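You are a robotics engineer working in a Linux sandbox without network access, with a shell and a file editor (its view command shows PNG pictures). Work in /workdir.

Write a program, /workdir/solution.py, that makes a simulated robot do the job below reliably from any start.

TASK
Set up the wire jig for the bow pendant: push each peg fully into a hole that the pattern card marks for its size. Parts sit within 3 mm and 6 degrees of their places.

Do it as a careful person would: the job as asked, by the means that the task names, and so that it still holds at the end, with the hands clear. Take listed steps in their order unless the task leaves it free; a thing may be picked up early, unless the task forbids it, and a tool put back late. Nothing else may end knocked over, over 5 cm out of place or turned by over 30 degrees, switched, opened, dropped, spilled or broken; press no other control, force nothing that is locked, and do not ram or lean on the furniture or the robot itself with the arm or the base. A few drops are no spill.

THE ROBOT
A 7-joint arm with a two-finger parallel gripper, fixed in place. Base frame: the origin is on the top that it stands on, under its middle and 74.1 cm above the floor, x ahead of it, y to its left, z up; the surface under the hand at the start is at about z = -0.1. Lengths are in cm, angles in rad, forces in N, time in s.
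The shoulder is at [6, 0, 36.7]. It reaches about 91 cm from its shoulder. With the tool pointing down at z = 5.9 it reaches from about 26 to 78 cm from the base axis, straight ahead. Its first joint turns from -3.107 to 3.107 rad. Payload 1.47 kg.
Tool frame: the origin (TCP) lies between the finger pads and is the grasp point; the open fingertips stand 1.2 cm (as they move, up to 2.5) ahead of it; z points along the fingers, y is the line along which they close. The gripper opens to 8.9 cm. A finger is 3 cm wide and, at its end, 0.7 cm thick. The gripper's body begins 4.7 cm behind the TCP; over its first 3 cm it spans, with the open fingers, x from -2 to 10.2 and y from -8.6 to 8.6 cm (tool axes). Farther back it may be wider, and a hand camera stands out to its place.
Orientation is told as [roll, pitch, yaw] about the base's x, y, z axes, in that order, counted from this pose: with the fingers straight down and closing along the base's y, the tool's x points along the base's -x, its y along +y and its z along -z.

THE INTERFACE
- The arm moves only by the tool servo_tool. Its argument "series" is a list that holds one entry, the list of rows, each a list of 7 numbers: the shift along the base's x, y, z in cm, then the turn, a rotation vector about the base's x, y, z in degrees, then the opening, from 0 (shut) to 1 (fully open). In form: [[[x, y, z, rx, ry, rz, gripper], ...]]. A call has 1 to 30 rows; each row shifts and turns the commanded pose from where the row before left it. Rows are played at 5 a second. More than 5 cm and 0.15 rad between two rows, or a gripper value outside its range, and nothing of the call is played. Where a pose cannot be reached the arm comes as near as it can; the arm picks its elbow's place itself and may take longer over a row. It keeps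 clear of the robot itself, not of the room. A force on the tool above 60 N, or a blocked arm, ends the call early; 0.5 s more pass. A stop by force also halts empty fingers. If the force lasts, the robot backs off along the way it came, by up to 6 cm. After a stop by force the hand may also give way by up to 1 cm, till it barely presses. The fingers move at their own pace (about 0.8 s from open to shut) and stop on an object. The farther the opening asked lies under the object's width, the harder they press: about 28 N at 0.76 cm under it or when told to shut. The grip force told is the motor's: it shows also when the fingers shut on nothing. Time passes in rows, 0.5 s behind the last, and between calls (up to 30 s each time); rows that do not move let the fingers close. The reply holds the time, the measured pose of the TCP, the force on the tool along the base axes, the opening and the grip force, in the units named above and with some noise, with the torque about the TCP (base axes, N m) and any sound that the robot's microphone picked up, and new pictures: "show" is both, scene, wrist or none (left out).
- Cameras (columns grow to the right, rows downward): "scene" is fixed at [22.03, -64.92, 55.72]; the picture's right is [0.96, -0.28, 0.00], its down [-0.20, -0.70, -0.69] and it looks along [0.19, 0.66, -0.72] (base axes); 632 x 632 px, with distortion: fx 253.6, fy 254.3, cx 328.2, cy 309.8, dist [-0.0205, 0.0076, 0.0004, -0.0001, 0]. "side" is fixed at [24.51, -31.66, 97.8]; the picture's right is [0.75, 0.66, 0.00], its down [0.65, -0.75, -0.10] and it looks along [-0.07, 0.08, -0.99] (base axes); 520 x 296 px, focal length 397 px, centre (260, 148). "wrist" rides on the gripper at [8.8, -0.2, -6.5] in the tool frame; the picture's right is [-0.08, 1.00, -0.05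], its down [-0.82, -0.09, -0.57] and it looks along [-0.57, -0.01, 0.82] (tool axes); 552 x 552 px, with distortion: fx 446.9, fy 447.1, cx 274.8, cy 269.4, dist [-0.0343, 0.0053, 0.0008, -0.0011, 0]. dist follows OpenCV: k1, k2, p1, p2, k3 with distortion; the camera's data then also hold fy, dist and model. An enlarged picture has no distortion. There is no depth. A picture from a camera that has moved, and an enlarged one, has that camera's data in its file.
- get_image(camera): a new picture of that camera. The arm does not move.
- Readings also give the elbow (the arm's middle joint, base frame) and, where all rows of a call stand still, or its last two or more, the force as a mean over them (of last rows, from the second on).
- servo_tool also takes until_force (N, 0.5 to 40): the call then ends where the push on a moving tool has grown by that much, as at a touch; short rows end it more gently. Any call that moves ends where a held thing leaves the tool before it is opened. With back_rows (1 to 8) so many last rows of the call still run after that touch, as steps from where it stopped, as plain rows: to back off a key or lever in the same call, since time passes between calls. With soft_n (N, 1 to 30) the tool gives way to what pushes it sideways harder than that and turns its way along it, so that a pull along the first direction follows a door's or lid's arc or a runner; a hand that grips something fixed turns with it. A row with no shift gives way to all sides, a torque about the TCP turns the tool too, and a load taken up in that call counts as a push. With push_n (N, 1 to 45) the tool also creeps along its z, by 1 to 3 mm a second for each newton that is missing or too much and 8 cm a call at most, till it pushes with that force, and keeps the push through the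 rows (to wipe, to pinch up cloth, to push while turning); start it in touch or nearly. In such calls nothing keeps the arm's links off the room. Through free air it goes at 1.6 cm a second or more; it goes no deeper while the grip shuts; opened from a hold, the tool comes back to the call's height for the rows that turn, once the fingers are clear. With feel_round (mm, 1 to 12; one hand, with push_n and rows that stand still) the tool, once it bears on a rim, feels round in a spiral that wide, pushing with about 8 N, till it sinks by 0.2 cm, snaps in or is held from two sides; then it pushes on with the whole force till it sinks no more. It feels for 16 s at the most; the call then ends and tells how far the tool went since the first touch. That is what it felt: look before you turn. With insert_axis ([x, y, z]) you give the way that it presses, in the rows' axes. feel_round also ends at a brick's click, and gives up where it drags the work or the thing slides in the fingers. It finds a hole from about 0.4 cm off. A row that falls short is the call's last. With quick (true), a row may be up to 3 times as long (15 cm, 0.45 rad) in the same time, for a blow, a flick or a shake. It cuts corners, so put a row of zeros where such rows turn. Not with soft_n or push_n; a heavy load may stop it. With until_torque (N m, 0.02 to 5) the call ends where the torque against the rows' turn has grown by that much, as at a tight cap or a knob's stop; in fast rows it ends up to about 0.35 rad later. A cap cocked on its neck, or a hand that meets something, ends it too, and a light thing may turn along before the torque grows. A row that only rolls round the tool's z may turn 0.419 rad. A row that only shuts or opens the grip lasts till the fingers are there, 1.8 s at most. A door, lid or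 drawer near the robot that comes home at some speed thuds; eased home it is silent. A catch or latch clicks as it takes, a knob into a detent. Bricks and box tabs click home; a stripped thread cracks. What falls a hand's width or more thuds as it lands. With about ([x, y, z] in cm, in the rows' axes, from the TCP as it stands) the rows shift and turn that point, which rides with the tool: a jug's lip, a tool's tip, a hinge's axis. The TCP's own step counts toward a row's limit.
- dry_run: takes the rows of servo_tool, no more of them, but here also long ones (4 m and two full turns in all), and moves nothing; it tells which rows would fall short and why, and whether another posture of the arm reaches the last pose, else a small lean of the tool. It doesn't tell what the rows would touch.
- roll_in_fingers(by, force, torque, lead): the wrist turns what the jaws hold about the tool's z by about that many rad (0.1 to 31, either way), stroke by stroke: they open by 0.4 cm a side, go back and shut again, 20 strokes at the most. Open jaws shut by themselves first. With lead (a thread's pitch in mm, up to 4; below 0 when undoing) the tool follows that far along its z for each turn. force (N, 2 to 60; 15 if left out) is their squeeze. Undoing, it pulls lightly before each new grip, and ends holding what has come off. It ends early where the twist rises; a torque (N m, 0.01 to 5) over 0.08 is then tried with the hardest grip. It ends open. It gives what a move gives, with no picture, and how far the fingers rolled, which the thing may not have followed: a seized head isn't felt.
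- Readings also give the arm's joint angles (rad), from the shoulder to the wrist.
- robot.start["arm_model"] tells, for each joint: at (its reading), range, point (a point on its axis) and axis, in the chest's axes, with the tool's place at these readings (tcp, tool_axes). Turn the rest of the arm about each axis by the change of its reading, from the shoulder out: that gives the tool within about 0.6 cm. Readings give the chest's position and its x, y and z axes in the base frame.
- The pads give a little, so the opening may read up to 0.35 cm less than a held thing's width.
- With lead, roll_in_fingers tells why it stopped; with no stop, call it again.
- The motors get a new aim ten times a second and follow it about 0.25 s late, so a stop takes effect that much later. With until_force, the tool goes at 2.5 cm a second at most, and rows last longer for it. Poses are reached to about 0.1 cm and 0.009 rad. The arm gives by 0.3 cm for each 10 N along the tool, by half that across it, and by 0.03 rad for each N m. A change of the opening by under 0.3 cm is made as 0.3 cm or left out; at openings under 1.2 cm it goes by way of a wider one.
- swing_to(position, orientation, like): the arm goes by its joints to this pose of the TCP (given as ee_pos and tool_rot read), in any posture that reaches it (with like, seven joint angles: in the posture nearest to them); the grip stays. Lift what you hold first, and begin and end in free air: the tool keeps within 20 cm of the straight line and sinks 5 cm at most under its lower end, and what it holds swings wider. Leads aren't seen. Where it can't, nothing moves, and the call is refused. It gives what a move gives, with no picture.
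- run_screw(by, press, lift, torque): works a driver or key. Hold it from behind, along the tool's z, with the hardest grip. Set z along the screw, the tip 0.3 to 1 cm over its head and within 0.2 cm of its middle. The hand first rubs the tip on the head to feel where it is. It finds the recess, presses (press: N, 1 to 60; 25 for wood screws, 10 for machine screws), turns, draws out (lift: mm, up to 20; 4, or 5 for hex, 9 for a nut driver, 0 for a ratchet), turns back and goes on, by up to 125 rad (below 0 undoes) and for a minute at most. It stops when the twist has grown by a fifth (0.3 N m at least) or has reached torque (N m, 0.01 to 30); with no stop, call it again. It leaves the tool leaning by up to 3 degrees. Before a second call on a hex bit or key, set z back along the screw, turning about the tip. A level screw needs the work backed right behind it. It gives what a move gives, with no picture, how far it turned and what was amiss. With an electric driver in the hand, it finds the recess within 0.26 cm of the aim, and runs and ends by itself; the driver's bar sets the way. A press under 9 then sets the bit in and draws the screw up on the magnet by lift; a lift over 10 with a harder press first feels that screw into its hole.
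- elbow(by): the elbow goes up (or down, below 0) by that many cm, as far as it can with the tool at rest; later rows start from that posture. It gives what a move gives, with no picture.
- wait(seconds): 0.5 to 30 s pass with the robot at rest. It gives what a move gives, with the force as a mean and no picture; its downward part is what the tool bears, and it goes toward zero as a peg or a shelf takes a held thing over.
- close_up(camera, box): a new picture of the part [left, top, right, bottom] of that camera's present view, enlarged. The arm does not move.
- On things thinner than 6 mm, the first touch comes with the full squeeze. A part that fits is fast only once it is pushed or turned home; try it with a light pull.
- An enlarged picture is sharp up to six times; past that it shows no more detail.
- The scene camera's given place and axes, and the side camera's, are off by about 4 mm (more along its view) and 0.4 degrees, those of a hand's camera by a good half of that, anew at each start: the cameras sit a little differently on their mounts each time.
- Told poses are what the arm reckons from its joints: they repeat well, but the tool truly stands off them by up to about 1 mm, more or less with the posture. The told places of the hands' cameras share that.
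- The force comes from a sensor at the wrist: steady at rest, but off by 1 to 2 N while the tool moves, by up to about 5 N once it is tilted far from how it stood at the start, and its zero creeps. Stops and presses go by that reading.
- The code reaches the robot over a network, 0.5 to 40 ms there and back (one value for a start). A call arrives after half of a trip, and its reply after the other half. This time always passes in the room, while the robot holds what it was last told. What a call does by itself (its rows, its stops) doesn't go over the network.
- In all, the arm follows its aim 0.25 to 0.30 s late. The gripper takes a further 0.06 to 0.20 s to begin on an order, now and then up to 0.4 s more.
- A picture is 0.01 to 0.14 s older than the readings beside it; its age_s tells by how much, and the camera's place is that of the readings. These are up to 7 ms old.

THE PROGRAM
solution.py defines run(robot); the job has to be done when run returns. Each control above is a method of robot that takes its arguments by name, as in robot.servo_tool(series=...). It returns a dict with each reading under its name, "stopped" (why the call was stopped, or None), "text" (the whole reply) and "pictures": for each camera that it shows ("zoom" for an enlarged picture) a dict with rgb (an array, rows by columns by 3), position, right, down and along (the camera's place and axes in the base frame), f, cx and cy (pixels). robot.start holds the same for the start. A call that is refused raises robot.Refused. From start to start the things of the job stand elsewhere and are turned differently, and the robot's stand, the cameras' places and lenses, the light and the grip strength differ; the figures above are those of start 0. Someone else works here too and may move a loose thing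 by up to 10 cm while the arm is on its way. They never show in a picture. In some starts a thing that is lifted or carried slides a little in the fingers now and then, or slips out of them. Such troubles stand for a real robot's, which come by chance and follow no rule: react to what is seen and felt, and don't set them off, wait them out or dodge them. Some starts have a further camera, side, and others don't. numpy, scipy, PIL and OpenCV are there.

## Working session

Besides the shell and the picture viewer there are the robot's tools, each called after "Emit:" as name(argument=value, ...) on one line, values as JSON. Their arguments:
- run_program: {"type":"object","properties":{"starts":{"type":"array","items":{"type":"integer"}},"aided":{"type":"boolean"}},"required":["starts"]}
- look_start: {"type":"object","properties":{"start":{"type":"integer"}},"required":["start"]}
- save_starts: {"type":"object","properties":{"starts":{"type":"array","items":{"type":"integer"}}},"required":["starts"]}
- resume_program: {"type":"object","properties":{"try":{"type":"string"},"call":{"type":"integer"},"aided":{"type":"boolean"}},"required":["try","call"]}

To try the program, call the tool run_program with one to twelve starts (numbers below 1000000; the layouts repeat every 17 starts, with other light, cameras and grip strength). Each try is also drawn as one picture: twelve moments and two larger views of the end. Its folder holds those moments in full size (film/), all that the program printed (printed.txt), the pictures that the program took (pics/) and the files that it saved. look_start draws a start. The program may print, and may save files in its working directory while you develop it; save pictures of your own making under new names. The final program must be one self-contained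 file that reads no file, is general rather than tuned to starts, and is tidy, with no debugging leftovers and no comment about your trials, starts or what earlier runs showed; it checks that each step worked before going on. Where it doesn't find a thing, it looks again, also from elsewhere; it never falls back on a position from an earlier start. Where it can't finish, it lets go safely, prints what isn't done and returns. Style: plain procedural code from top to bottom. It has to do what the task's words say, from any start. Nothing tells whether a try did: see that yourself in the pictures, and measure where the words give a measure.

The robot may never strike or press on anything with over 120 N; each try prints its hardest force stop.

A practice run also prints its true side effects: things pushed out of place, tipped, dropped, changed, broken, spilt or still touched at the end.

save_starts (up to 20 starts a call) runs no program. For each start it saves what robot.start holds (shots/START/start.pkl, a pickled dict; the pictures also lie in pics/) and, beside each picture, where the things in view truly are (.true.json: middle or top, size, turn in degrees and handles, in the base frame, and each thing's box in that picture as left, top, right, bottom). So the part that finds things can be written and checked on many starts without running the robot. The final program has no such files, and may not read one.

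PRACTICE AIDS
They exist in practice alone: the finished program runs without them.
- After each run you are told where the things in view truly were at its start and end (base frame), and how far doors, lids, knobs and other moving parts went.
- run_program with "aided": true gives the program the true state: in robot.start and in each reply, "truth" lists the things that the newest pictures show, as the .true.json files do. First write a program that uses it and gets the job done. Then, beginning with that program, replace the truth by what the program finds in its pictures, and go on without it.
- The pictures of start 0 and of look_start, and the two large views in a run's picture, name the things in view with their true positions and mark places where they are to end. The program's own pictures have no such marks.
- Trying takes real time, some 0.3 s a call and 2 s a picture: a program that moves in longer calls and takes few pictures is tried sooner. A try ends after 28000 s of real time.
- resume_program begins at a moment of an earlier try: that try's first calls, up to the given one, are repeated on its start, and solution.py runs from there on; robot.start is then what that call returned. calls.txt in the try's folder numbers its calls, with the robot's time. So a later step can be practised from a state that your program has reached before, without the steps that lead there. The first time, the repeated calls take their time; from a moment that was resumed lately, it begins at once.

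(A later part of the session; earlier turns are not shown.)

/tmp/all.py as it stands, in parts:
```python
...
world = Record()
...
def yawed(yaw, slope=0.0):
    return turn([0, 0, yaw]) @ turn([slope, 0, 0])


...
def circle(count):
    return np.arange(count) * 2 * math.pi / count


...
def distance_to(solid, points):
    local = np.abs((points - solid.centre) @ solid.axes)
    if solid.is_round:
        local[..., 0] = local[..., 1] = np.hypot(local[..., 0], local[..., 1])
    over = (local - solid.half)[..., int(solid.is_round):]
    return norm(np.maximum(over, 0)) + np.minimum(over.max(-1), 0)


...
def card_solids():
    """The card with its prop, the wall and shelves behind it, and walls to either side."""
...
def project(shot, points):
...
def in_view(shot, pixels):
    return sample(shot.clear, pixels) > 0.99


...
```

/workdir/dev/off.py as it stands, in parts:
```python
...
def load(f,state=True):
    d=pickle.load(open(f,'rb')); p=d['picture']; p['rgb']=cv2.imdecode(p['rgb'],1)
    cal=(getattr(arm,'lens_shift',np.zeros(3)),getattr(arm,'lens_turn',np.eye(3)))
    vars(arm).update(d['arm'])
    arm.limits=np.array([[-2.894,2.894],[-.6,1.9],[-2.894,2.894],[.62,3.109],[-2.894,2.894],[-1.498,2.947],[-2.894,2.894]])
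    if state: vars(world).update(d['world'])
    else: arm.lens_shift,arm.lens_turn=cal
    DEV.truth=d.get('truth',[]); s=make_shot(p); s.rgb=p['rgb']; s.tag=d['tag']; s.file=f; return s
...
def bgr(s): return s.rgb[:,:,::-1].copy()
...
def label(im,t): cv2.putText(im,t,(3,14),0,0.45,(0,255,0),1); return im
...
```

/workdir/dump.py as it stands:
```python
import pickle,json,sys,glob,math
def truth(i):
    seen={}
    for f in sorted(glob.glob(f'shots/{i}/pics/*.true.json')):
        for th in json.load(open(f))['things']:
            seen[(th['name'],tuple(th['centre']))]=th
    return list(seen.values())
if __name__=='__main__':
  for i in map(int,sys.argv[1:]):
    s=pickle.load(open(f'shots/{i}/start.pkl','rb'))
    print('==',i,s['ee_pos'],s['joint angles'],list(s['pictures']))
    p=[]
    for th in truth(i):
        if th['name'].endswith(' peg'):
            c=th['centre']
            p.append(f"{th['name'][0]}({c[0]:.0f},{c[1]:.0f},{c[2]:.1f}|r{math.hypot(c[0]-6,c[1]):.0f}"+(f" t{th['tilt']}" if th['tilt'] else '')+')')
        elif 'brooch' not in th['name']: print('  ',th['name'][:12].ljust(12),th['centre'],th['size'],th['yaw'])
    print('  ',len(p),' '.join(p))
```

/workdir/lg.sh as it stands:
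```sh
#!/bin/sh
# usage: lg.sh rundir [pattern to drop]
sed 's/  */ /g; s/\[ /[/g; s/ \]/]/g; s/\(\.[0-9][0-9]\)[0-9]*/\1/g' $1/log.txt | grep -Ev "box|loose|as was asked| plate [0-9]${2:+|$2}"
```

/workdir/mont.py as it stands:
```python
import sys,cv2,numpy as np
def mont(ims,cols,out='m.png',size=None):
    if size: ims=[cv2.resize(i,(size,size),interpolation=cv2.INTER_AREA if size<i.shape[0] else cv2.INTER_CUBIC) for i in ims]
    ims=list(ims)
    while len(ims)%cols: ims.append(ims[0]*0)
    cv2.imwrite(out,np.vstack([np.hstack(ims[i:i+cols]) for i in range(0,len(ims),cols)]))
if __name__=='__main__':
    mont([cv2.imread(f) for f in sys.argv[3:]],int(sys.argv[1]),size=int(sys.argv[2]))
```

Emit:
run_program(starts=[0,10,11,12,13,14,15,16], aided=true)

```text
start 0: the program ran to its end; ended at 1436 s after 875 calls; force stops 0; side effects: none; picture: runs/020_start0/film.png
truly, at the start (base frame, cm): wire jig plate middle [29.6, -13.7, 0.7], turned -91.0 degrees; small peg middle [20.9, 8.9, 2.2], turned -37.0 degrees; medium peg middle [26.4, 13.1, 1.3], turned -143.0 degrees; small peg middle [22.2, 12.5, 1.3], turned 127.0 degrees; large peg middle [32.9, 14.0, 1.0], turned 4.0 degrees; small peg middle [23.4, -0.4, 0.5], turned 3.0 degrees; medium peg middle [39.4, 2.8, 0.7], turned 91.0 degrees; medium peg middle [26.3, -41.6, 1.3], turned -121.0 degrees; small peg middle [31.7, -41.3, 1.3], turned -38.0 degrees; large peg middle [15.0, -32.2, 1.0], turned -102.0 degrees; small peg middle [19.6, -38.5, 1.3], turned -76.0 degrees; medium peg middle [38.9, -40.7, 1.3], turned 35.0 degrees; small peg middle [40.5, -38.0, 1.3], turned -110.0 degrees; pattern card middle [52.8, -15.7, 13.2], turned -86.0 degrees; right peg block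 middle [29.6, -35.1, 0.8], turned -88.0 degrees; left peg block middle [27.8, 6.9, 0.8], turned -88.0 degrees
truly, at the end (base frame, cm): wire jig plate middle [29.6, -13.7, 0.7], turned -91.0 degrees; small peg middle [27.6, -5.1, 2.0], turned -69.0 degrees; medium peg middle [27.5, -9.4, 2.0], turned 158.0 degrees; small peg middle [25.4, -11.5, 2.0], turned 81.0 degrees; large peg middle [31.8, -7.3, 2.0], turned 95.0 degrees; small peg middle [27.4, -22.2, 2.0], turned 60.0 degrees; medium peg middle [29.6, -13.7, 2.0], turned -153.0 degrees; medium peg middle [27.4, -17.9, 2.0], turned -88.0 degrees; small peg middle [25.3, -15.7, 2.0], turned 172.0 degrees; large peg middle [31.7, -20.1, 2.0], turned -155.0 degrees; small peg middle [34.0, -9.4, 2.0], turned 55.0 degrees; medium peg middle [33.9, -13.7, 2.0], turned 66.0 degrees; small peg middle [33.8, -18.0, 2.0], turned -96.0 degrees; pattern card middle [52.8, -15.7, 13.2], turned -86.0 degrees; right peg block middle [29.6, -35.1, 0.8], turned -88.0 degrees; left peg block middle [27.8, 6.9, 0.8], turned -88.0 degrees
All 12 pegs are pushed home in their marked holes.

start 10: the program ran to its end; ended at 857 s after 562 calls; force stops 1, the hardest at 60 N; side effects: none; picture: runs/020_start10/film.png
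truly, at the start (base frame, cm): wire jig plate middle [31.5, -27.3, 0.0], turned -86.0 degrees; small peg middle [39.3, -2.0, 0.6], turned -135.0 degrees; medium peg middle [34.8, -1.4, 0.6], turned -7.0 degrees; small peg middle [42.2, -6.9, 0.6], turned -123.0 degrees; large peg middle [27.9, -1.1, 0.6], turned -52.0 degrees; small peg middle [32.2, -9.7, 1.5], turned 95.0 degrees; medium peg middle [30.7, -13.6, 0.6], turned -167.0 degrees; medium peg middle [31.9, -55.7, 0.6], turned 103.0 degrees; small peg middle [40.4, -51.4, 0.6], turned 113.0 degrees; large peg middle [37.9, -55.2, 0.6], turned 163.0 degrees; small peg middle [39.5, -43.6, 0.6], turned -98.0 degrees; medium peg middle [28.6, -55.5, 0.6], turned -83.0 degrees; small peg middle [33.4, -42.9, 0.6], turned -103.0 degrees; right peg block middle [29.9, -49.4, 0.1], turned -91.0 degrees; pattern card middle [54.8, -36.0, 12.5], turned -87.0 degrees
truly, at the end (base frame, cm): wire jig plate middle [31.5, -27.3, 0.0], turned -86.0 degrees; small peg middle [27.5, -29.7, 1.3], turned -180.0 degrees; medium peg middle [35.6, -27.0, 1.3], turned -52.0 degrees; small peg middle [35.3, -22.8, 1.3], turned -168.0 degrees; large peg middle [33.1, -20.9, 1.3], turned -67.0 degrees; small peg middle [28.8, -19.1, 1.3], turned 79.0 degrees; medium peg middle [29.1, -23.3, 1.3], turned 176.0 degrees; medium peg middle [29.7, -31.6, 1.3], turned 132.0 degrees; small peg middle [27.2, -25.5, 1.3], turned -67.0 degrees; large peg middle [34.0, -33.4, 1.3], turned 164.0 degrees; small peg middle [35.9, -31.2, 1.3], turned -98.0 degrees; medium peg middle [31.5, -27.3, 1.3], turned -68.0 degrees; small peg middle [30.0, -35.8, 1.3], turned -102.0 degrees; pattern card middle [54.8, -36.0, 12.5], turned -87.0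 degrees; right peg block middle [29.9, -49.4, 0.1], turned -91.0 degrees; left peg block middle [31.0, -7.4, 0.1], turned -91.0 degrees
All 12 pegs are pushed home in their marked holes.

start 11: the program ran to its end; ended at 1323 s after 860 calls; force stops 0; side effects: none; picture: runs/020_start11/film.png
truly, at the start (base frame, cm): wire jig plate middle [29.3, -14.2, 0.4], turned -92.0 degrees; small peg middle [26.4, 0.3, 1.0], turned -96.0 degrees; medium peg middle [22.3, 12.5, 1.0], turned 165.0 degrees; small peg middle [30.3, 13.1, 1.0], turned -138.0 degrees; large peg middle [23.4, 4.0, 1.9], turned -151.0 degrees; small peg middle [38.3, 5.2, 1.0], turned 129.0 degrees; medium peg middle [36.4, 12.9, 1.0], turned 150.0 degrees; medium peg middle [41.2, -40.7, 1.0], turned -136.0 degrees; small peg middle [31.2, -41.9, 1.0], turned -15.0 degrees; large peg middle [42.8, -29.9, 0.7], turned 100.0 degrees; small peg middle [19.2, -30.3, 1.0], turned 99.0 degrees; medium peg middle [18.1, -38.4, 1.0], turned 125.0 degrees; small peg middle [28.6, -28.0, 0.2], turned 176.0 degrees; brooch back middle [33.8, 22.7, 3.1], turned -107.0 degrees; steel bench block middle [33.8, 22.7, 0.9], turned -107.0 degrees; pattern card middle [52.8, -12.5, 12.8], turned -86.0 degrees
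truly, at the end (base frame, cm): wire jig plate middle [29.3, -14.2, 0.4], turned -92.0 degrees; small peg middle [33.4, -18.6, 1.7], turned -127.0 degrees; medium peg middle [27.3, -9.9, 1.7], turned 120.0 degrees; small peg middle [27.4, -5.6, 1.7], turned -123.0 degrees; large peg middle [31.3, -20.6, 1.7], turned 180.0 degrees; small peg middle [25.0, -16.2, 1.7], turned -81.0 degrees; medium peg middle [27.1, -18.4, 1.7], turned 60.0 degrees; medium peg middle [29.3, -14.2, 1.7], turned -106.0 degrees; small peg middle [25.1, -11.9, 1.7], turned -150.0 degrees; large peg middle [31.6, -7.9, 1.7], turned -160.0 degrees; small peg middle [33.7, -10.0, 1.7], turned -140.0 degrees; medium peg middle [33.6, -14.3, 1.7], turned 169.0 degrees; small peg middle [26.9, -22.7, 1.7], turned -45.0 degrees; pattern card middle [52.8, -12.5, 12.8], turned -86.0 degrees; left peg block middle [27.3, 6.5, 0.5], turned -87.0 degrees; right peg block middle [30.8, -34.0, 0.5], turned -87.0 degrees
All 12 pegs are pushed home in their marked holes.

start 12: the program ran to its end; ended at 954 s after 571 calls; force stops 0; side effects: none; picture: runs/020_start12/film.png
truly, at the start (base frame, cm): wire jig plate middle [27.9, -28.7, 0.4], turned -100.0 degrees; small peg middle [38.4, -14.4, 1.0], turned 162.0 degrees; medium peg middle [33.4, -1.9, 1.0], turned 158.0 degrees; small peg middle [28.7, -1.5, 0.2], turned -178.0 degrees; large peg middle [24.6, -1.0, 1.0], turned -99.0 degrees; small peg middle [37.9, -10.6, 0.2], turned -92.0 degrees; medium peg middle [39.4, -1.8, 1.0], turned -61.0 degrees; medium peg middle [22.4, -42.7, 1.0], turned -170.0 degrees; small peg middle [37.3, -48.7, 1.0], turned 5.0 degrees; large peg middle [11.0, -44.5, 0.7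], turned -115.0 degrees; small peg middle [27.5, -43.0, 1.0], turned 51.0 degrees; medium peg middle [19.6, -55.0, 1.0], turned 112.0 degrees; small peg middle [29.4, -56.1, 1.0], turned -111.0 degrees; right peg block middle [25.9, -49.3, 0.5], turned -93.0 degrees; pattern card middle [51.8, -27.5, 12.8], turned -91.0 degrees
truly, at the end (base frame, cm): wire jig plate middle [27.9, -28.7, 0.4], turned -100.0 degrees; small peg middle [23.9, -25.7, 1.8], turned 132.0 degrees; medium peg middle [26.5, -23.9, 1.7], turned 112.0 degrees; small peg middle [33.1, -25.0, 1.8], turned 150.0 degrees; large peg middle [31.2, -22.4, 1.8], turned -144.0 degrees; small peg middle [27.2, -19.5, 1.8], turned 106.0 degrees; medium peg middle [27.9, -28.6, 1.8], turned -106.0 degrees; medium peg middle [25.0, -32.7, 1.8], turned -156.0 degrees; small peg middle [31.5, -33.8, 1.8], turned 5.0 degrees; large peg middle [29.0, -35.6, 1.8], turned 154.0 degrees; small peg middle [24.2, -37.1, 1.8], turned 50.0 degrees; medium peg middle [32.3, -29.4, 1.8], turned 143.0 degrees; small peg middle [23.1, -30.1, 1.8], turned 141.0 degrees; pattern card middle [51.8, -27.5, 12.8], turned -91.0 degrees; left peg block middle [26.5, -9.0, 0.5], turned -92.0 degrees; right peg block middle [25.9, -49.3, 0.5], turned -93.0 degrees
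All 12 pegs are pushed home in their marked holes.

start 13: the program ran to its end; ended at 1162 s after 707 calls; force stops 0; side effects: none; picture: runs/020_start13/film.png
truly, at the start (base frame, cm): wire jig plate middle [33.2, -32.7, 0.6], turned -90.0 degrees; small peg middle [25.3, -5.1, 1.2], turned -73.0 degrees; medium peg middle [43.2, -13.9, 1.2], turned 173.0 degrees; small peg middle [36.3, -16.7, 1.2], turned -75.0 degrees; large peg middle [31.1, -3.8, 1.0], turned 180.0 degrees; small peg middle [35.8, -4.5, 1.2], turned -8.0 degrees; medium peg middle [43.0, -4.6, 1.2], turned -131.0 degrees; medium peg middle [22.3, -54.6, 1.2], turned 178.0 degrees; small peg middle [22.3, -51.3, 1.2], turned -157.0 degrees; large peg middle [47.7, -52.5, 0.9], turned -85.0 degrees; small peg middle [28.6, -60.6, 0.4], turned 2.0 degrees; medium peg middle [44.8, -58.0, 1.2], turned 75.0 degrees; small peg middle [40.3, -46.1, 0.4], turned 2.0 degrees; left peg block middle [31.8, -10.7, 0.7], turned -88.0 degrees; pattern card middle [58.2, -35.5, 13.1], turned -86.0 degrees; brooch back middle [38.4, 7.0, 3.3], turned -132.0 degrees
truly, at the end (base frame, cm): wire jig plate middle [33.2, -32.7, 0.6], turned -90.0 degrees; small peg middle [37.4, -36.9, 1.9], turned -122.0 degrees; medium peg middle [37.4, -32.6, 2.0], turned 158.0 degrees; small peg middle [31.0, -24.2, 1.9], turned -90.0 degrees; large peg middle [35.3, -39.0, 1.9], turned 21.0 degrees; small peg middle [37.4, -28.4, 1.9], turned -113.0 degrees; medium peg middle [31.1, -36.9, 1.9], turned -175.0 degrees; medium peg middle [31.0, -28.4, 1.9], turned -153.0 degrees; small peg middle [28.9, -30.5, 1.9], turned -143.0 degrees; large peg middle [35.3, -26.3, 1.9],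 turned -83.0 degrees; small peg middle [31.1, -41.1, 1.9], turned 126.0 degrees; medium peg middle [33.2, -32.6, 2.0], turned 75.0 degrees; small peg middle [28.9, -34.8, 1.9], turned 10.0 degrees; pattern card middle [58.2, -35.5, 13.1], turned -86.0 degrees; left peg block middle [31.8, -10.7, 0.7], turned -88.0 degrees; right peg block middle [33.6, -52.7, 0.7], turned -88.0 degrees
All 12 pegs are pushed home in their marked holes.

start 14: the program ran to its end; ended at 1084 s after 660 calls; force stops 0; side effects: none; picture: runs/020_start14/film.png
truly, at the start (base frame, cm): wire jig plate middle [27.9, -21.1, -0.1], turned -91.0 degrees; small peg middle [31.6, -7.2, 0.6], turned 8.0 degrees; medium peg middle [39.5, 2.3, 0.6], turned -178.0 degrees; small peg middle [28.5, -6.7, 0.6], turned 27.0 degrees; large peg middle [25.2, 5.8, 0.2], turned 4.0 degrees; small peg middle [40.1, -5.8, -0.3], turned -84.0 degrees; medium peg middle [30.2, 5.4, -0.1], turned -11.0 degrees; medium peg middle [17.6, -35.9, 0.6], turned 73.0 degrees; small peg middle [13.4, -36.8, 0.6], turned 163.0 degrees; large peg middle [24.2, -50.8, 0.2], turned 174.0 degrees; small peg middle [35.1, -40.3, 0.6], turned -103.0 degrees; medium peg middle [14.8, -47.7, 0.6], turned 8.0 degrees; small peg middle [33.0, -49.8, 0.6], turned -124.0 degrees; pattern card middle [52.1, -20.5, 12.4], turned -95.0 degrees; right peg block middle [23.7, -42.8, 0.0], turned -96.0 degrees; left peg block middle [27.9, -1.0, 0.0], turned -96.0 degrees
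truly, at the end (base frame, cm): wire jig plate middle [27.9, -21.1, -0.1], turned -91.0 degrees; small peg middle [23.5, -18.8, 1.3], turned -37.0 degrees; medium peg middle [32.3, -21.2, 1.3], turned 137.0 degrees; small peg middle [23.4, -23.3, 1.3], turned -18.0 degrees; large peg middle [30.2, -14.5, 1.3], turned -160.0 degrees; small peg middle [25.8, -12.1, 1.3], turned 105.0 degrees; medium peg middle [25.7, -16.6, 1.3], turned -126.0 degrees; medium peg middle [27.9, -21.1, 1.3], turned 103.0 degrees; small peg middle [25.5, -30.0, 1.3], turned -167.0 degrees; large peg middle [30.0, -27.8, 1.3], turned 72.0 degrees; small peg middle [32.3, -25.7, 1.3], turned -88.0 degrees; medium peg middle [25.6, -25.5, 1.3], turned 38.0 degrees; small peg middle [32.4, -16.7, 1.3], turned -94.0 degrees; right peg block middle [23.7, -42.8, 0.0], turned -96.0 degrees; pattern card middle [52.1, -20.5, 12.4], turned -95.0 degrees; left peg block middle [27.9, -1.0, 0.0], turned -96.0 degrees
All 12 pegs are pushed home in their marked holes.

start 15: the program ran to its end; ended at 1069 s after 663 calls; force stops 0; side effects: none; picture: runs/020_start15/film.png
truly, at the start (base frame, cm): wire jig plate middle [14.1, -32.0, 0.1], turned -134.0 degrees; small peg middle [26.3, -7.0, 0.7], turned -137.0 degrees; medium peg middle [32.7, -12.6, 0.7], turned 28.0 degrees; small peg middle [21.5, -19.9, 0.7], turned -164.0 degrees; large peg middle [36.5, -24.7, 0.4], turned -125.0 degrees; small peg middle [30.3, -26.0, 0.7], turned 27.0 degrees; medium peg middle [18.2, -16.7, 0.7], turned 43.0 degrees; medium peg middle [10.4, -48.2, 0.1], turned 140.0 degrees; small peg middle [-1.5, -54.3, 0.7], turned -60.0 degrees; large peg middle [4.1, -43.8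, 0.7], turned 101.0 degrees; small peg middle [7.7, -46.0, 0.7], turned 132.0 degrees; medium peg middle [-11.3, -42.5, 0.7], turned -53.0 degrees; small peg middle [1.7, -59.7, -0.1], turned 33.0 degrees; brooch back middle [40.8, -8.6, 2.8], turned -147.0 degrees; steel bench block middle [40.8, -8.6, 0.6], turned -147.0 degrees; left peg block middle [26.0, -15.0, 0.2], turned -130.0 degrees
truly, at the end (base frame, cm): wire jig plate middle [14.1, -32.0, 0.1], turned -134.0 degrees; small peg middle [9.6, -30.6, 1.4], turned 88.0 degrees; medium peg middle [15.5, -27.5, 1.4], turned -18.0 degrees; small peg middle [18.4, -24.5, 1.4], turned -178.0 degrees; large peg middle [11.2, -38.0, 1.4], turned 174.0 degrees; small peg middle [14.2, -38.0, 1.4], turned -63.0 degrees; medium peg middle [14.1, -32.0, 1.4], turned 12.0 degrees; medium peg middle [9.6, -33.6, 1.4], turned 117.0 degrees; small peg middle [20.0, -31.9, 1.4], turned -30.0 degrees; large peg middle [19.9, -28.9, 1.4], turned 131.0 degrees; small peg middle [6.8, -36.6, 1.4], turned 131.0 degrees; medium peg middle [17.1, -34.9, 1.4], turned -8.0 degrees; small peg middle [12.5, -27.6, 1.4], turned 57.0 degrees; pattern card middle [24.4, -51.7, 12.6], turned -130.0 degrees; left peg block middle [26.0, -15.0, 0.2], turned -130.0 degrees; right peg block middle [-0.7, -47.4, 0.2], turned -130.0 degrees
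All 12 pegs are pushed home in their marked holes.

start 16: the program crashed; ended at 2467 s after 1186 calls; force stops 0; side effects: none; picture: runs/020_start16/film.png
truly, at the start (base frame, cm): wire jig plate middle [22.4, -19.4, 0.4], turned -101.0 degrees; small peg middle [31.4, 8.1, 0.2], turned -10.0 degrees; medium peg middle [35.1, 3.3, 1.0], turned -91.0 degrees; small peg middle [30.0, -6.3, 0.2], turned 176.0 degrees; large peg middle [20.8, 7.3, 1.0], turned -87.0 degrees; small peg middle [26.6, 6.6, 1.0], turned -77.0 degrees; medium peg middle [33.8, -5.5, 1.0], turned 148.0 degrees; medium peg middle [22.9, -48.1, 1.0], turned -54.0 degrees; small peg middle [16.3, -34.3, 1.0], turned -127.0 degrees; large peg middle [29.5, -35.5, 1.0], turned 127.0 degrees; small peg middle [31.0, -39.6, 1.0], turned 87.0 degrees; medium peg middle [8.0, -43.8, 0.4], turned 85.0 degrees; small peg middle [40.2, -45.3, 0.2], turned 75.0 degrees; right peg block middle [19.7, -41.2, 0.5], turned -95.0 degrees; pattern card middle [45.5, -23.4, 12.8], turned -96.0 degrees; left peg block middle [23.5, 0.7, 0.5], turned -95.0 degrees
truly, at the end (base frame, cm): wire jig plate middle [22.4, -19.4, 0.4], turned -101.0 degrees; small peg middle [18.5, -27.8, 1.8], turned 170.0 degrees; medium peg middle [19.4, -23.3, 1.8], turned -151.0 degrees; small peg middle [17.6, -20.7, 1.8], turned -72.0 degrees; large peg middle [25.9, -13.1, 1.8], turned -132.0 degrees; small peg middle [18.4, -16.3, 1.8], turned -92.0 degrees; medium peg middle [26.8, -20.2, 1.8], turned 103.0 degrees; medium peg middle [21.1, -14.5, 1.8], turned 66.0 degrees; small peg middle [27.7, -15.8, 1.8], turned 144.0 degrees; large peg middle [23.4, -26.4, 1.8], turned 97.0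 degrees; small peg middle [26.0, -24.6, 1.8], turned 101.0 degrees; medium peg middle [22.4, -19.4, 1.8], turned -36.0 degrees; small peg middle [40.2, -45.3, 0.2], turned 75.0 degrees; left peg block middle [23.4, 0.7, 0.5], turned -95.0 degrees; brooch back middle [31.5, 17.7, 3.0], turned -63.0 degrees; pattern card middle [45.5, -23.4, 12.8], turned -96.0 degrees
Traceback (most recent call last):
  File "solution.py", line 1786, in run
    trouble = set_up_jig()
  File "solution.py", line 1770, in set_up_jig
    if not survey():
           ~~~~~~^^
  File "solution.py", line 1451, in survey
    shots += filter(None, [look_at(world.plate.middle + along * side + across * back, 28)])
                           ~~~~~~~^^^^^^^^^^^^^^^^^^^^^^^^^^^^^^^^^^^^^^^^^^^^^^^^^^^^^^^
  File "solution.py", line 521, in look_at
    return take_shot()
  File "solution.py", line 497, in take_shot
    keep(picture)  # DEV
    ~~~~^^^^^^^^^
  File "solution.py", line 1829, in keep
    if DEV.n > 300: trace('END guard', time.time() - DEV.t0); raise SystemError('picture guard')
                                                              ^^^^^^^^^^^^^^^^^^^^^^^^^^^^^^^^^^
SystemError: picture guard
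```

```bash
cd /workdir && python3 sum.py runs/020*
```

```text
runs/020_start0 {'survey': 3, 'PICK': 18, 'REFUSED': 2, 'PRESSED': 12, 'STOP': 14, 'no insertion': 4, 'set down': 4, 'LOST': 2, 'ON PLATE': 6, 'INSERT FAILED': 1, 'PLATE': 1, 'END': 1} ['[101] END None 1383.87 160.01']
   press -0.13/12 -0.15/22 -0.12/12 -0.12/14 -0.1/16 -0.12/12 -0.11/32 -0.13/12 -0.13/12 -0.15/20 -0.13/12 -0.11/12
   12 sD1:0.5/0 mD3:0.5/0 sE4:0.5/0 lB2:0.5/1 sD9:0.5/0 mC5:0.5/0 mD7:0.5/0 sE6:0.5/0 lB8:0.5/0 sA3:0.5/0 mA5:0.5/0 sA7:0.5/0
runs/020_start10 {'survey': 2, 'PICK': 12, 'PRESSED': 12, 'STOP': 16, 'ON PLATE': 1, 'END': 1} ['[52] END None 996.75 133.91']
   press -0.12/12 -0.11/12 -0.15/12 -0.12/12 -0.14/12 -0.13/12 -0.12/12 -0.13/12 -0.13/13 -0.09/13 -0.13/12 -0.14/12
   12 sE6:0.5/0 mA5:0.5/0 sA3:0.5/0 lB2:0.5/0 sD1:0.5/0 mD3:0.5/0 mD7:0.5/0 sE4:0.5/0 lB8:0.5/0 sA7:0.5/0 mC5:0.5/0 sD9:0.5/0
runs/020_start11 {'survey': 3, 'PICK': 14, 'no insertion': 1, 'set down': 2, 'ON PLATE': 6, 'PRESSED': 12, 'STOP': 13, 'INSERT FAILED': 1, 'REFUSED': 1, 'PLATE': 1, 'END': 1} ['[90] END None 1195.27 101.08']
   press -0.12/17 -0.11/12 -0.11/23 -0.11/21 -0.11/20 -0.1/34 -0.12/12 -0.14/12 -0.12/12 -0.12/12 -0.12/19 -0.11/12
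   12 sA7:0.6/0 mD3:0.6/0 sD1:0.6/0 lB8:0.6/0 sE6:0.6/0 mD7:0.6/0 mC5:0.6/0 sE4:0.6/0 lB2:0.6/0 sA3:0.6/0 mA5:0.6/0 sD9:0.6/0
runs/020_start12 {'survey': 2, 'PICK': 15, 'REFUSED': 2, 'PRESSED': 12, 'no insertion': 3, 'set down': 3, 'STOP': 2, 'LOST': 1, 'END': 1} ['[65] END None 860.54 62.9']
   press -0.09/12 -0.09/12 -0.11/12 -0.12/12 -0.13/12 -0.1/12 -0.11/12 -0.11/12 -0.14/12 -0.16/12 -0.08/12 -0.13/12
   12 sE4:0.6/0 mD3:0.5/0 sA3:0.6/0 lB2:0.6/0 sD1:0.6/0 mC5:0.6/0 mD7:0.6/0 sA7:0.6/0 lB8:0.6/0 sD9:0.6/0 mA5:0.6/0 sE6:0.6/0
runs/020_start13 {'survey': 2, 'PICK': 15, 'GONE': 1, 'PRESSED': 13, 'STOP': 13, 'no insertion': 2, 'set down': 2, 'ON PLATE': 3, 'END': 1} ['[74] END None 1161.5 111.52']
   press -0.13/17 -0.1/12 -0.07/29 -0.08/34 -0.12/12 -0.1/12 -0.11/33 -0.08/25 0.1/33! -0.14/32 -0.11/14 -0.12/12 -0.1/31
   12 sA7:0.5/0 mA5:0.6/2 sD1:0.5/0 lB8:0.5/1 sA3:0.5/0 mD7:0.5/2 mD3:0.5/0 sE4:0.5/0 lB2:0.5/0 sD9:0.5/0 mC5:0.6/2 sE6:0.5/0
runs/020_start14 {'survey': 2, 'PICK': 16, 'no insertion': 4, 'set down': 4, 'PRESSED': 12, 'STOP': 12, 'REFUSED': 1, 'END': 1} ['[66] END None 998.45 84.82']
   press -0.08/15 -0.1/12 -0.12/12 -0.09/15 -0.11/12 -0.12/16 -0.08/12 -0.14/12 -0.13/12 -0.11/12 -0.13/17 -0.12/13
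   12 sE4:0.6/1 mA5:0.6/0 sE6:0.6/1 lB2:0.6/0 sD1:0.6/0 mD3:0.6/0 mC5:0.6/0 sD9:0.6/1 lB8:0.6/0 sA7:0.6/1 mD7:0.6/1 sA3:0.6/0
runs/020_start15 {'survey': 2, 'PICK': 15, 'no insertion': 3, 'set down': 3, 'REFUSED': 2, 'PRESSED': 12, 'STOP': 14, 'END': 1} ['[65] END None 1058.09 115.54']
   press -0.14/12 -0.1/12 -0.11/12 -0.12/12 -0.11/12 -0.11/12 -0.14/15 -0.12/12 -0.09/13 -0.12/12 -0.1/12 -0.12/12
   12 sE6:0.5/2 mD3:0.5/0 sD1:0.5/0 lB8:0.5/0 sA7:0.5/1 mC5:0.5/0 mD7:0.5/0 sA3:0.5/1 lB2:0.5/0 sD9:0.5/1 mA5:0.5/1 sE4:0.5/0
runs/020_start16 {'survey': 13, 'PICK': 14, 'PRESSED': 11, 'STOP': 12, 'no insertion': 2, 'set down': 2, 'NO GRIP': 17, 'REFUSED': 2, 'NO WAY': 1, 'NO WAY TO HOLE': 1, 'END': 1} ['[301] END guard 2819.31']
   press -0.09/12 -0.07/12 -0.08/12 -0.06/12 -0.06/12 -0.08/12 -0.08/16 -0.1/12 -0.08/12 -0.08/14 -0.08/12
   12 sD9:0.6/0 mD7:0.6/0 sE6:0.6/0 lB2:0.6/0 sE4:0.6/1 mA5:0.6/0 mD3:0.6/0 sA3:0.6/1 lB8:0.6/0 sA7:0.6/1 mC5:0.6/0 s?15!!!:-1.0/90
```

```bash
cd /workdir && ./lg.sh runs/020_start16 "\] down|held|way|push|press |glimpse|over|ON PLATE" | cut -c1-110 | sed 's/ cost.*//; s/; the commanded.*//; s/PRESSED.*/P/' | head -48 | awk '{printf "%s | ", $0} END {print ""}'; cat > t2.py <<'EOF'
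exec(open('dev/off.py').read())
d='020_start16'; P=np.array([40.2,-45.3,0.2]); ims=[]
for i in range(5,45):
    s=load(f'runs/{d}/k/{i:03d}.pkl')
    if world.plate is not None and in_view(s,project(s,P)): im=bgr(s); cv2.circle(im,tuple(project(s,P).astype(int)),25,(0,0,255),1); ims.append(cv2.resize(label(im,str(i)),(420,420)))
print(len(ims),world.card.middle,world.card.pitch,[distance_to(c,P) for c in card_solids()])
cv2.imwrite('m.png',np.hstack(ims[:3]))
EOF
export OMP_NUM_THREADS=1 OPENBLAS_NUM_THREADS=1; python3 t2.py
```

```text
[7] calibrated 4 0.29 [0.03 -0.31 0.17] [0.07 0.25 -0.24] [22.43 -19.37 1.14] 1.02 | [7] felt True 1.21 1.14 [0.1 0. 0.2] | [7] calibrated 4 0.49 [0.13 -0.29 0.27] [0.07 0.02 -0.15] [22.43 -19.38 1.21] 1.01 | [10] survey placed 0 0 | [22] PICK 1 [7.61 -43.81 0.27] [-1. 0.07 0.] | [24] P | [27] PICK 0 [30. -6.77 0.2] [-0.07 -1. 0.] | [28] no insertion False | [28] set down 87 [19.69 -55.54 0.2] [-1. -0. -0.] 2.87 0.52 | [31] PICK 0 [19.63 -55.53 0.23] [-1. 0. 0.] | [33] P | [33] PICK 0 [31.48 8.63 0.01] [0.17 0.99 0.] | [34] no insertion False | [34] set down 85 [35.75 -54.65 0.2] [-1. 0.01 0.] 3.19 0.48 | [37] PICK 0 [35.78 -54.66 0.26] [-1. 0. -0.] | [39] P | [42] NO GRIP 0 [39.74 -45.13 0.17] [-0.97 0.26 0.] | [42] PICK 0 [31. -39.55 1.45] [0. 0. 1.] | [44] P | [44] NO GRIP 0 [39.74 -45.13 0.17] [-0.97 0.26 0.] | [44] PICK 2 [29.44 -35.49 1.45] [0. 0. 1.] | [46] P | [46] NO GRIP 0 [39.74 -45.13 0.17] [-0.97 0.26 0.] | [46] PICK 0 [16.35 -34.32 1.44] [0. 0. 1.] | [48] P | [48] NO GRIP 0 [39.74 -45.13 0.17] [-0.97 0.26 0.] | [48] PICK 1 [33.73 -5.49 1.35] [0. -0. 1.] | [50] P | [50] NO GRIP 0 [39.74 -45.13 0.17] [-0.97 0.26 0.] | [50] PICK 1 [35.08 3.29 1.41] [0. 0. 1.] | [52] P | [52] NO GRIP 0 [39.74 -45.13 0.17] [-0.97 0.26 0.] | [52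] PICK 1 [22.82 -48.07 1.41] [0. 0. 1.] | [54] P | [54] NO GRIP 0 [39.74 -45.13 0.17] [-0.97 0.26 0.] | [54] PICK 2 [20.77 7.4 1.41] [0. 0. 1.] | [56] P | [56] NO GRIP 0 [39.74 -45.13 0.17] [-0.97 0.26 0.] | [56] PICK 0 [26.57 6.68 1.38] [0. 0. 1.] | [56] NO WAY | [59] NO GRIP 0 [39.74 -45.13 0.17] [-0.97 0.26 0.] | [59] PICK 0 [26.6 6.65 1.48] [0. 0. 1.] | [60] NO WAY TO HOLE | [61] P | [61] NO GRIP 0 [39.74 -45.13 0.17] [-0.97 0.26 0.] | [64] survey placed 11 11 | [79] NO GRIP 0 [39.77 -45.15 0.26] [-0.97 0.26 0.] | [82] survey placed 11 11 | 
12 [ 44.08 -23.35  13.96] 3.4 [np.float64(1.1667031220330948), np.float64(11.42028886036826), np.float64(68.75673428230849), np.float64(75.7416309916158), np.float64(28.258369008384243)]
```

View /workdir/m.png

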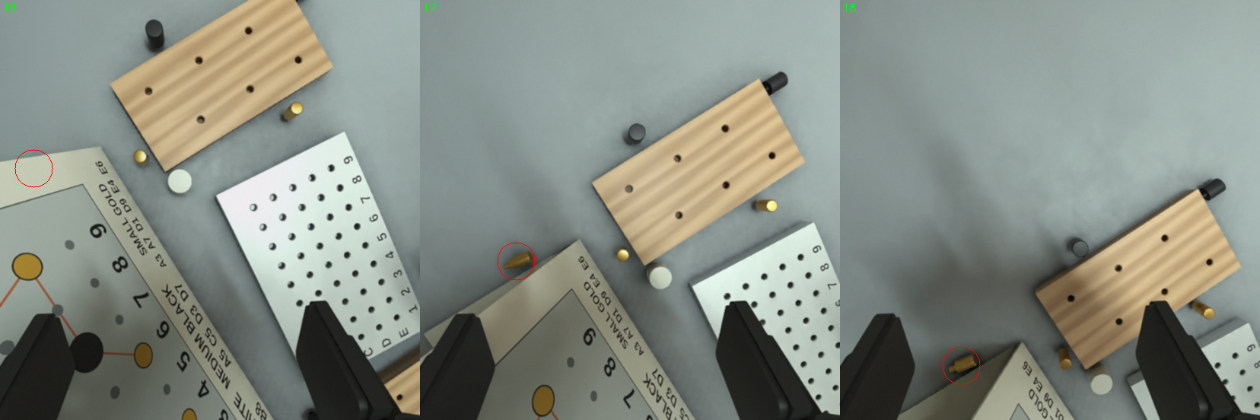

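```bash
cd /workdir && cat > t2.py <<'EOF'
exec(open('dev/off.py').read())
for d in sorted(glob.glob('runs/019*')+glob.glob('runs/020*')):
    tc=None
    for i in range(0,22):
        x=pickle.load(open(f'{d}/k/{i:03d}.pkl','rb')); tc=tc or next((t for t in x['truth'] if 'card' in t['name']),None)
    c=x['world']['card']; R=yawed(c.yaw)
    if tc: print(d[5:],tc['size'],'yaw',tc['yaw'],round(math.degrees(c.yaw),1),'off',(c.middle-tc['centre'])@R,'scale',round(x['world']['scale'],3),'z',round(c.middle[2]-x['world']['table'],2))
EOF
export OMP_NUM_THREADS=1 OPENBLAS_NUM_THREADS=1; python3 t2.py; python3 dump.py 16 33 | cut -c1-400; cat src/p4_jig.py
```

```text
019_start3 [42.0, 19.3, 26.5] yaw -94.0 -93.6 off [ 0.22 -1.71  0.58] scale 0.985 z 13.92
019_start4 [42.0, 19.3, 26.5] yaw -87.0 -87.3 off [ 0.01 -1.73  0.84] scale 0.936 z 14.08
019_start5 [42.0, 19.3, 26.5] yaw 1.0 0.4 off [ 0.06 -2.14  1.03] scale 0.934 z 14.32
019_start6 [42.0, 19.3, 26.5] yaw -2.0 -722.8 off [ 0.33 -1.44  0.85] scale 0.959 z 14.11
019_start7 [42.0, 19.3, 26.5] yaw 173.0 172.8 off [ 0.27 -1.7   0.99] scale 0.926 z 14.15
019_start8 [42.0, 19.3, 26.5] yaw -86.0 -85.9 off [ 0.28 -1.36  0.79] scale 0.947 z 14.08
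020_start0 [42.0, 19.3, 26.5] yaw -86.0 -86.5 off [ 0.32 -1.69  0.5 ] scale 0.979 z 13.78
020_start10 [42.0, 19.3, 26.5] yaw -87.0 -807.4 off [ 0.41 -1.32  0.68] scale 0.946 z 13.87
020_start11 [42.0, 19.3, 26.5] yaw -86.0 -85.2 off [ 0.04 -1.55  0.52] scale 0.966 z 13.72
020_start12 [42.0, 19.3, 26.5] yaw -91.0 -89.9 off [ 0.37 -1.81  0.9 ] scale 1.014 z 14.08
020_start13 [42.0, 19.3, 26.5] yaw -86.0 -85.7 off [ 0.05 -1.98  0.83] scale 0.964 z 14.12
020_start14 [42.0, 19.3, 26.5] yaw -95.0 -95.4 off [ 0.39 -1.79  0.75] scale 1.006 z 14.03
020_start15 [42.0, 19.3, 26.5] yaw -130.0 -129.4 off [ 0.28 -1.97  0.85] scale 0.953 z 14.1
020_start16 [42.0, 19.3, 26.5] yaw -96.0 -96.4 off [ 0.11 -1.41  1.16] scale 1.011 z 14.37
== 16 [22.45, -29.57, 29.95] [-1.141, -0.421, 0.072, 2.531, 0.035, 1.03, 2.049] ['scene', 'wrist', 'side']
   wire jig pla [22.4, -19.4, 0.4] [23.5, 14.7, 1.6] -101.0
   right peg bl [19.7, -41.2, 0.5] [9.8, 19.8, 1.8] -95.0
   pattern card [45.5, -23.4, 12.8] [42.0, 19.3, 26.5] -96.0
   left peg blo [23.5, 0.7, 0.5] [9.8, 19.8, 1.8] -95.0
   12 s(31,8,0.2|r27 t90) m(35,3,1.0|r29) s(30,-6,0.2|r25 t90) l(21,7,1.0|r17) s(27,7,1.0|r22) m(34,-6,1.0|r28) m(23,-48,1.0|r51) s(16,-34,1.0|r36) l(30,-36,1.0|r43) s(31,-40,1.0|r47) m(8,-44,0.4|r44 t90) s(40,-45,0.2|r57 t90)
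== 33 [38.78, -20.49, 24.28] [-0.904, -0.166, 0.344, 2.471, 0.075, 0.829, 2.525] ['scene', 'wrist', 'side']
   wire jig pla [22.4, -19.4, 0.4] [23.5, 14.7, 1.6] -101.0
   pattern card [45.5, -23.4, 12.8] [42.0, 19.3, 26.5] -96.0
   left peg blo [23.5, 0.7, 0.5] [9.8, 19.8, 1.8] -95.0
   right peg bl [19.7, -41.2, 0.5] [9.8, 19.8, 1.8] -95.0
   12 s(31,7,0.2|r26 t90) m(35,3,1.0|r29) s(30,-6,0.2|r25 t90) l(21,7,1.0|r17) s(27,7,1.0|r22) m(34,-6,1.0|r28) m(23,-48,1.0|r51) s(16,-34,1.0|r36) l(30,-36,1.0|r43) s(31,-40,1.0|r47) m(5,-44,0.4|r44 t90) s(32,-43,0.2|r51 t90)


# ---------------------------------------------------------------- getting to know the jig

def bench_axes():
    """The level directions along the row of things, and from the robot toward the card."""
    across = world.plate.axes[:, 1]
    back = across * np.sign(across @ (world.plate.middle - arm.pivots[0]))
    return np.cross(back, UP), back


def locate_plate():
    for shot in look_around():
        world.plate = find_plate(shot)
        if world.plate is not None:
            world.table = world.plate.middle[2] - PLATE_SIZE[2]
            return True
    return False


def read_card():
    """Look at the card until two views agree on the pattern."""
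    side, back = bench_axes()
    guess = grid_record([*(world.plate.middle + 22 * back + 12 * UP),
                         math.atan2(side[1], side[0]), CARD_PITCH], CARD_SLOPE)
    patterns = []
    for distance, slant, shift in ((42, 0.25, 0), (42, -0.25, 0), (48, 0, 0), (46, 0.5, 8),
                                   (46, -0.5, -8), (36, 0, 0), (54, 0.2, 0), (54, -0.2, 0)):
        shot = look_at(guess.middle - UP + shift * side, distance, back - 0.9 * UP + slant * side)
        card = shot and find_card(shot, guess)
        if card is not None:
            guess, pattern = card, read_pattern(shot, card)
            if pattern and pattern in patterns:
                world.card, world.pattern = card, pattern
                return True
            patterns.append(pattern)
    return False


def feel_plate_height():
    """Touch the plate's top with the fingertips, as the camera tells depth less well."""
    set_opening(1.6)
    axes = np.array([yawed(yaw) @ TOOL_DOWN for yaw in circle(12)])
    for offset in ((0, 0, 0), (-6, 0, 0), (6, 0, 0)):
        spot = world.plate.middle + world.plate.axes @ offset
        above = spot + (PAD_END + 7) * UP
        joints, fits = inverse(np.tile(above, (len(axes), 1)), axes)
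        fits &= body_gap(inverse(np.tile(above - 7 * UP, (len(axes), 1)), axes, joints)[0],
                         arm.width, stand_solids() + card_solids()) > 1.5
        best = np.argmin(norm(joints - arm.joints) + 100 * ~fits)
        if not (fits[best] and travel(above, axes[best], joints[best])):
            continue
        touched = move_by(-5.5 * UP, until_force=6) and not move_by(-3 * UP, step=0.1, until_force=3)
        height = arm.position[2] - PAD_END
        trace("felt", touched, height, spot[2], arm.force)  # DEV
        move_to(above, axes[best])
        if touched and abs(height - spot[2]) < 1.2:
            return height
    return None


def measure_jig():
    """Find the plate's exact place, height and size, and with them the camera's mount."""
    side, back = bench_axes()
    shots, measured = [], False
    for angle, distance in zip(circle(8)[[0, 2, 4, 6, 1, 3, 5, 7]], itertools.cycle((20, 27))):
        along = 0.55 * (math.cos(angle) * back + math.sin(angle) * side) - UP
        shots += filter(None, [look_at(world.plate.middle, distance, along)])
        measured = len(shots) >= 4 and calibrate(shots)
        if measured:
            break
    height = feel_plate_height() if measured else None
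    return height is not None and calibrate(shots, height)
```

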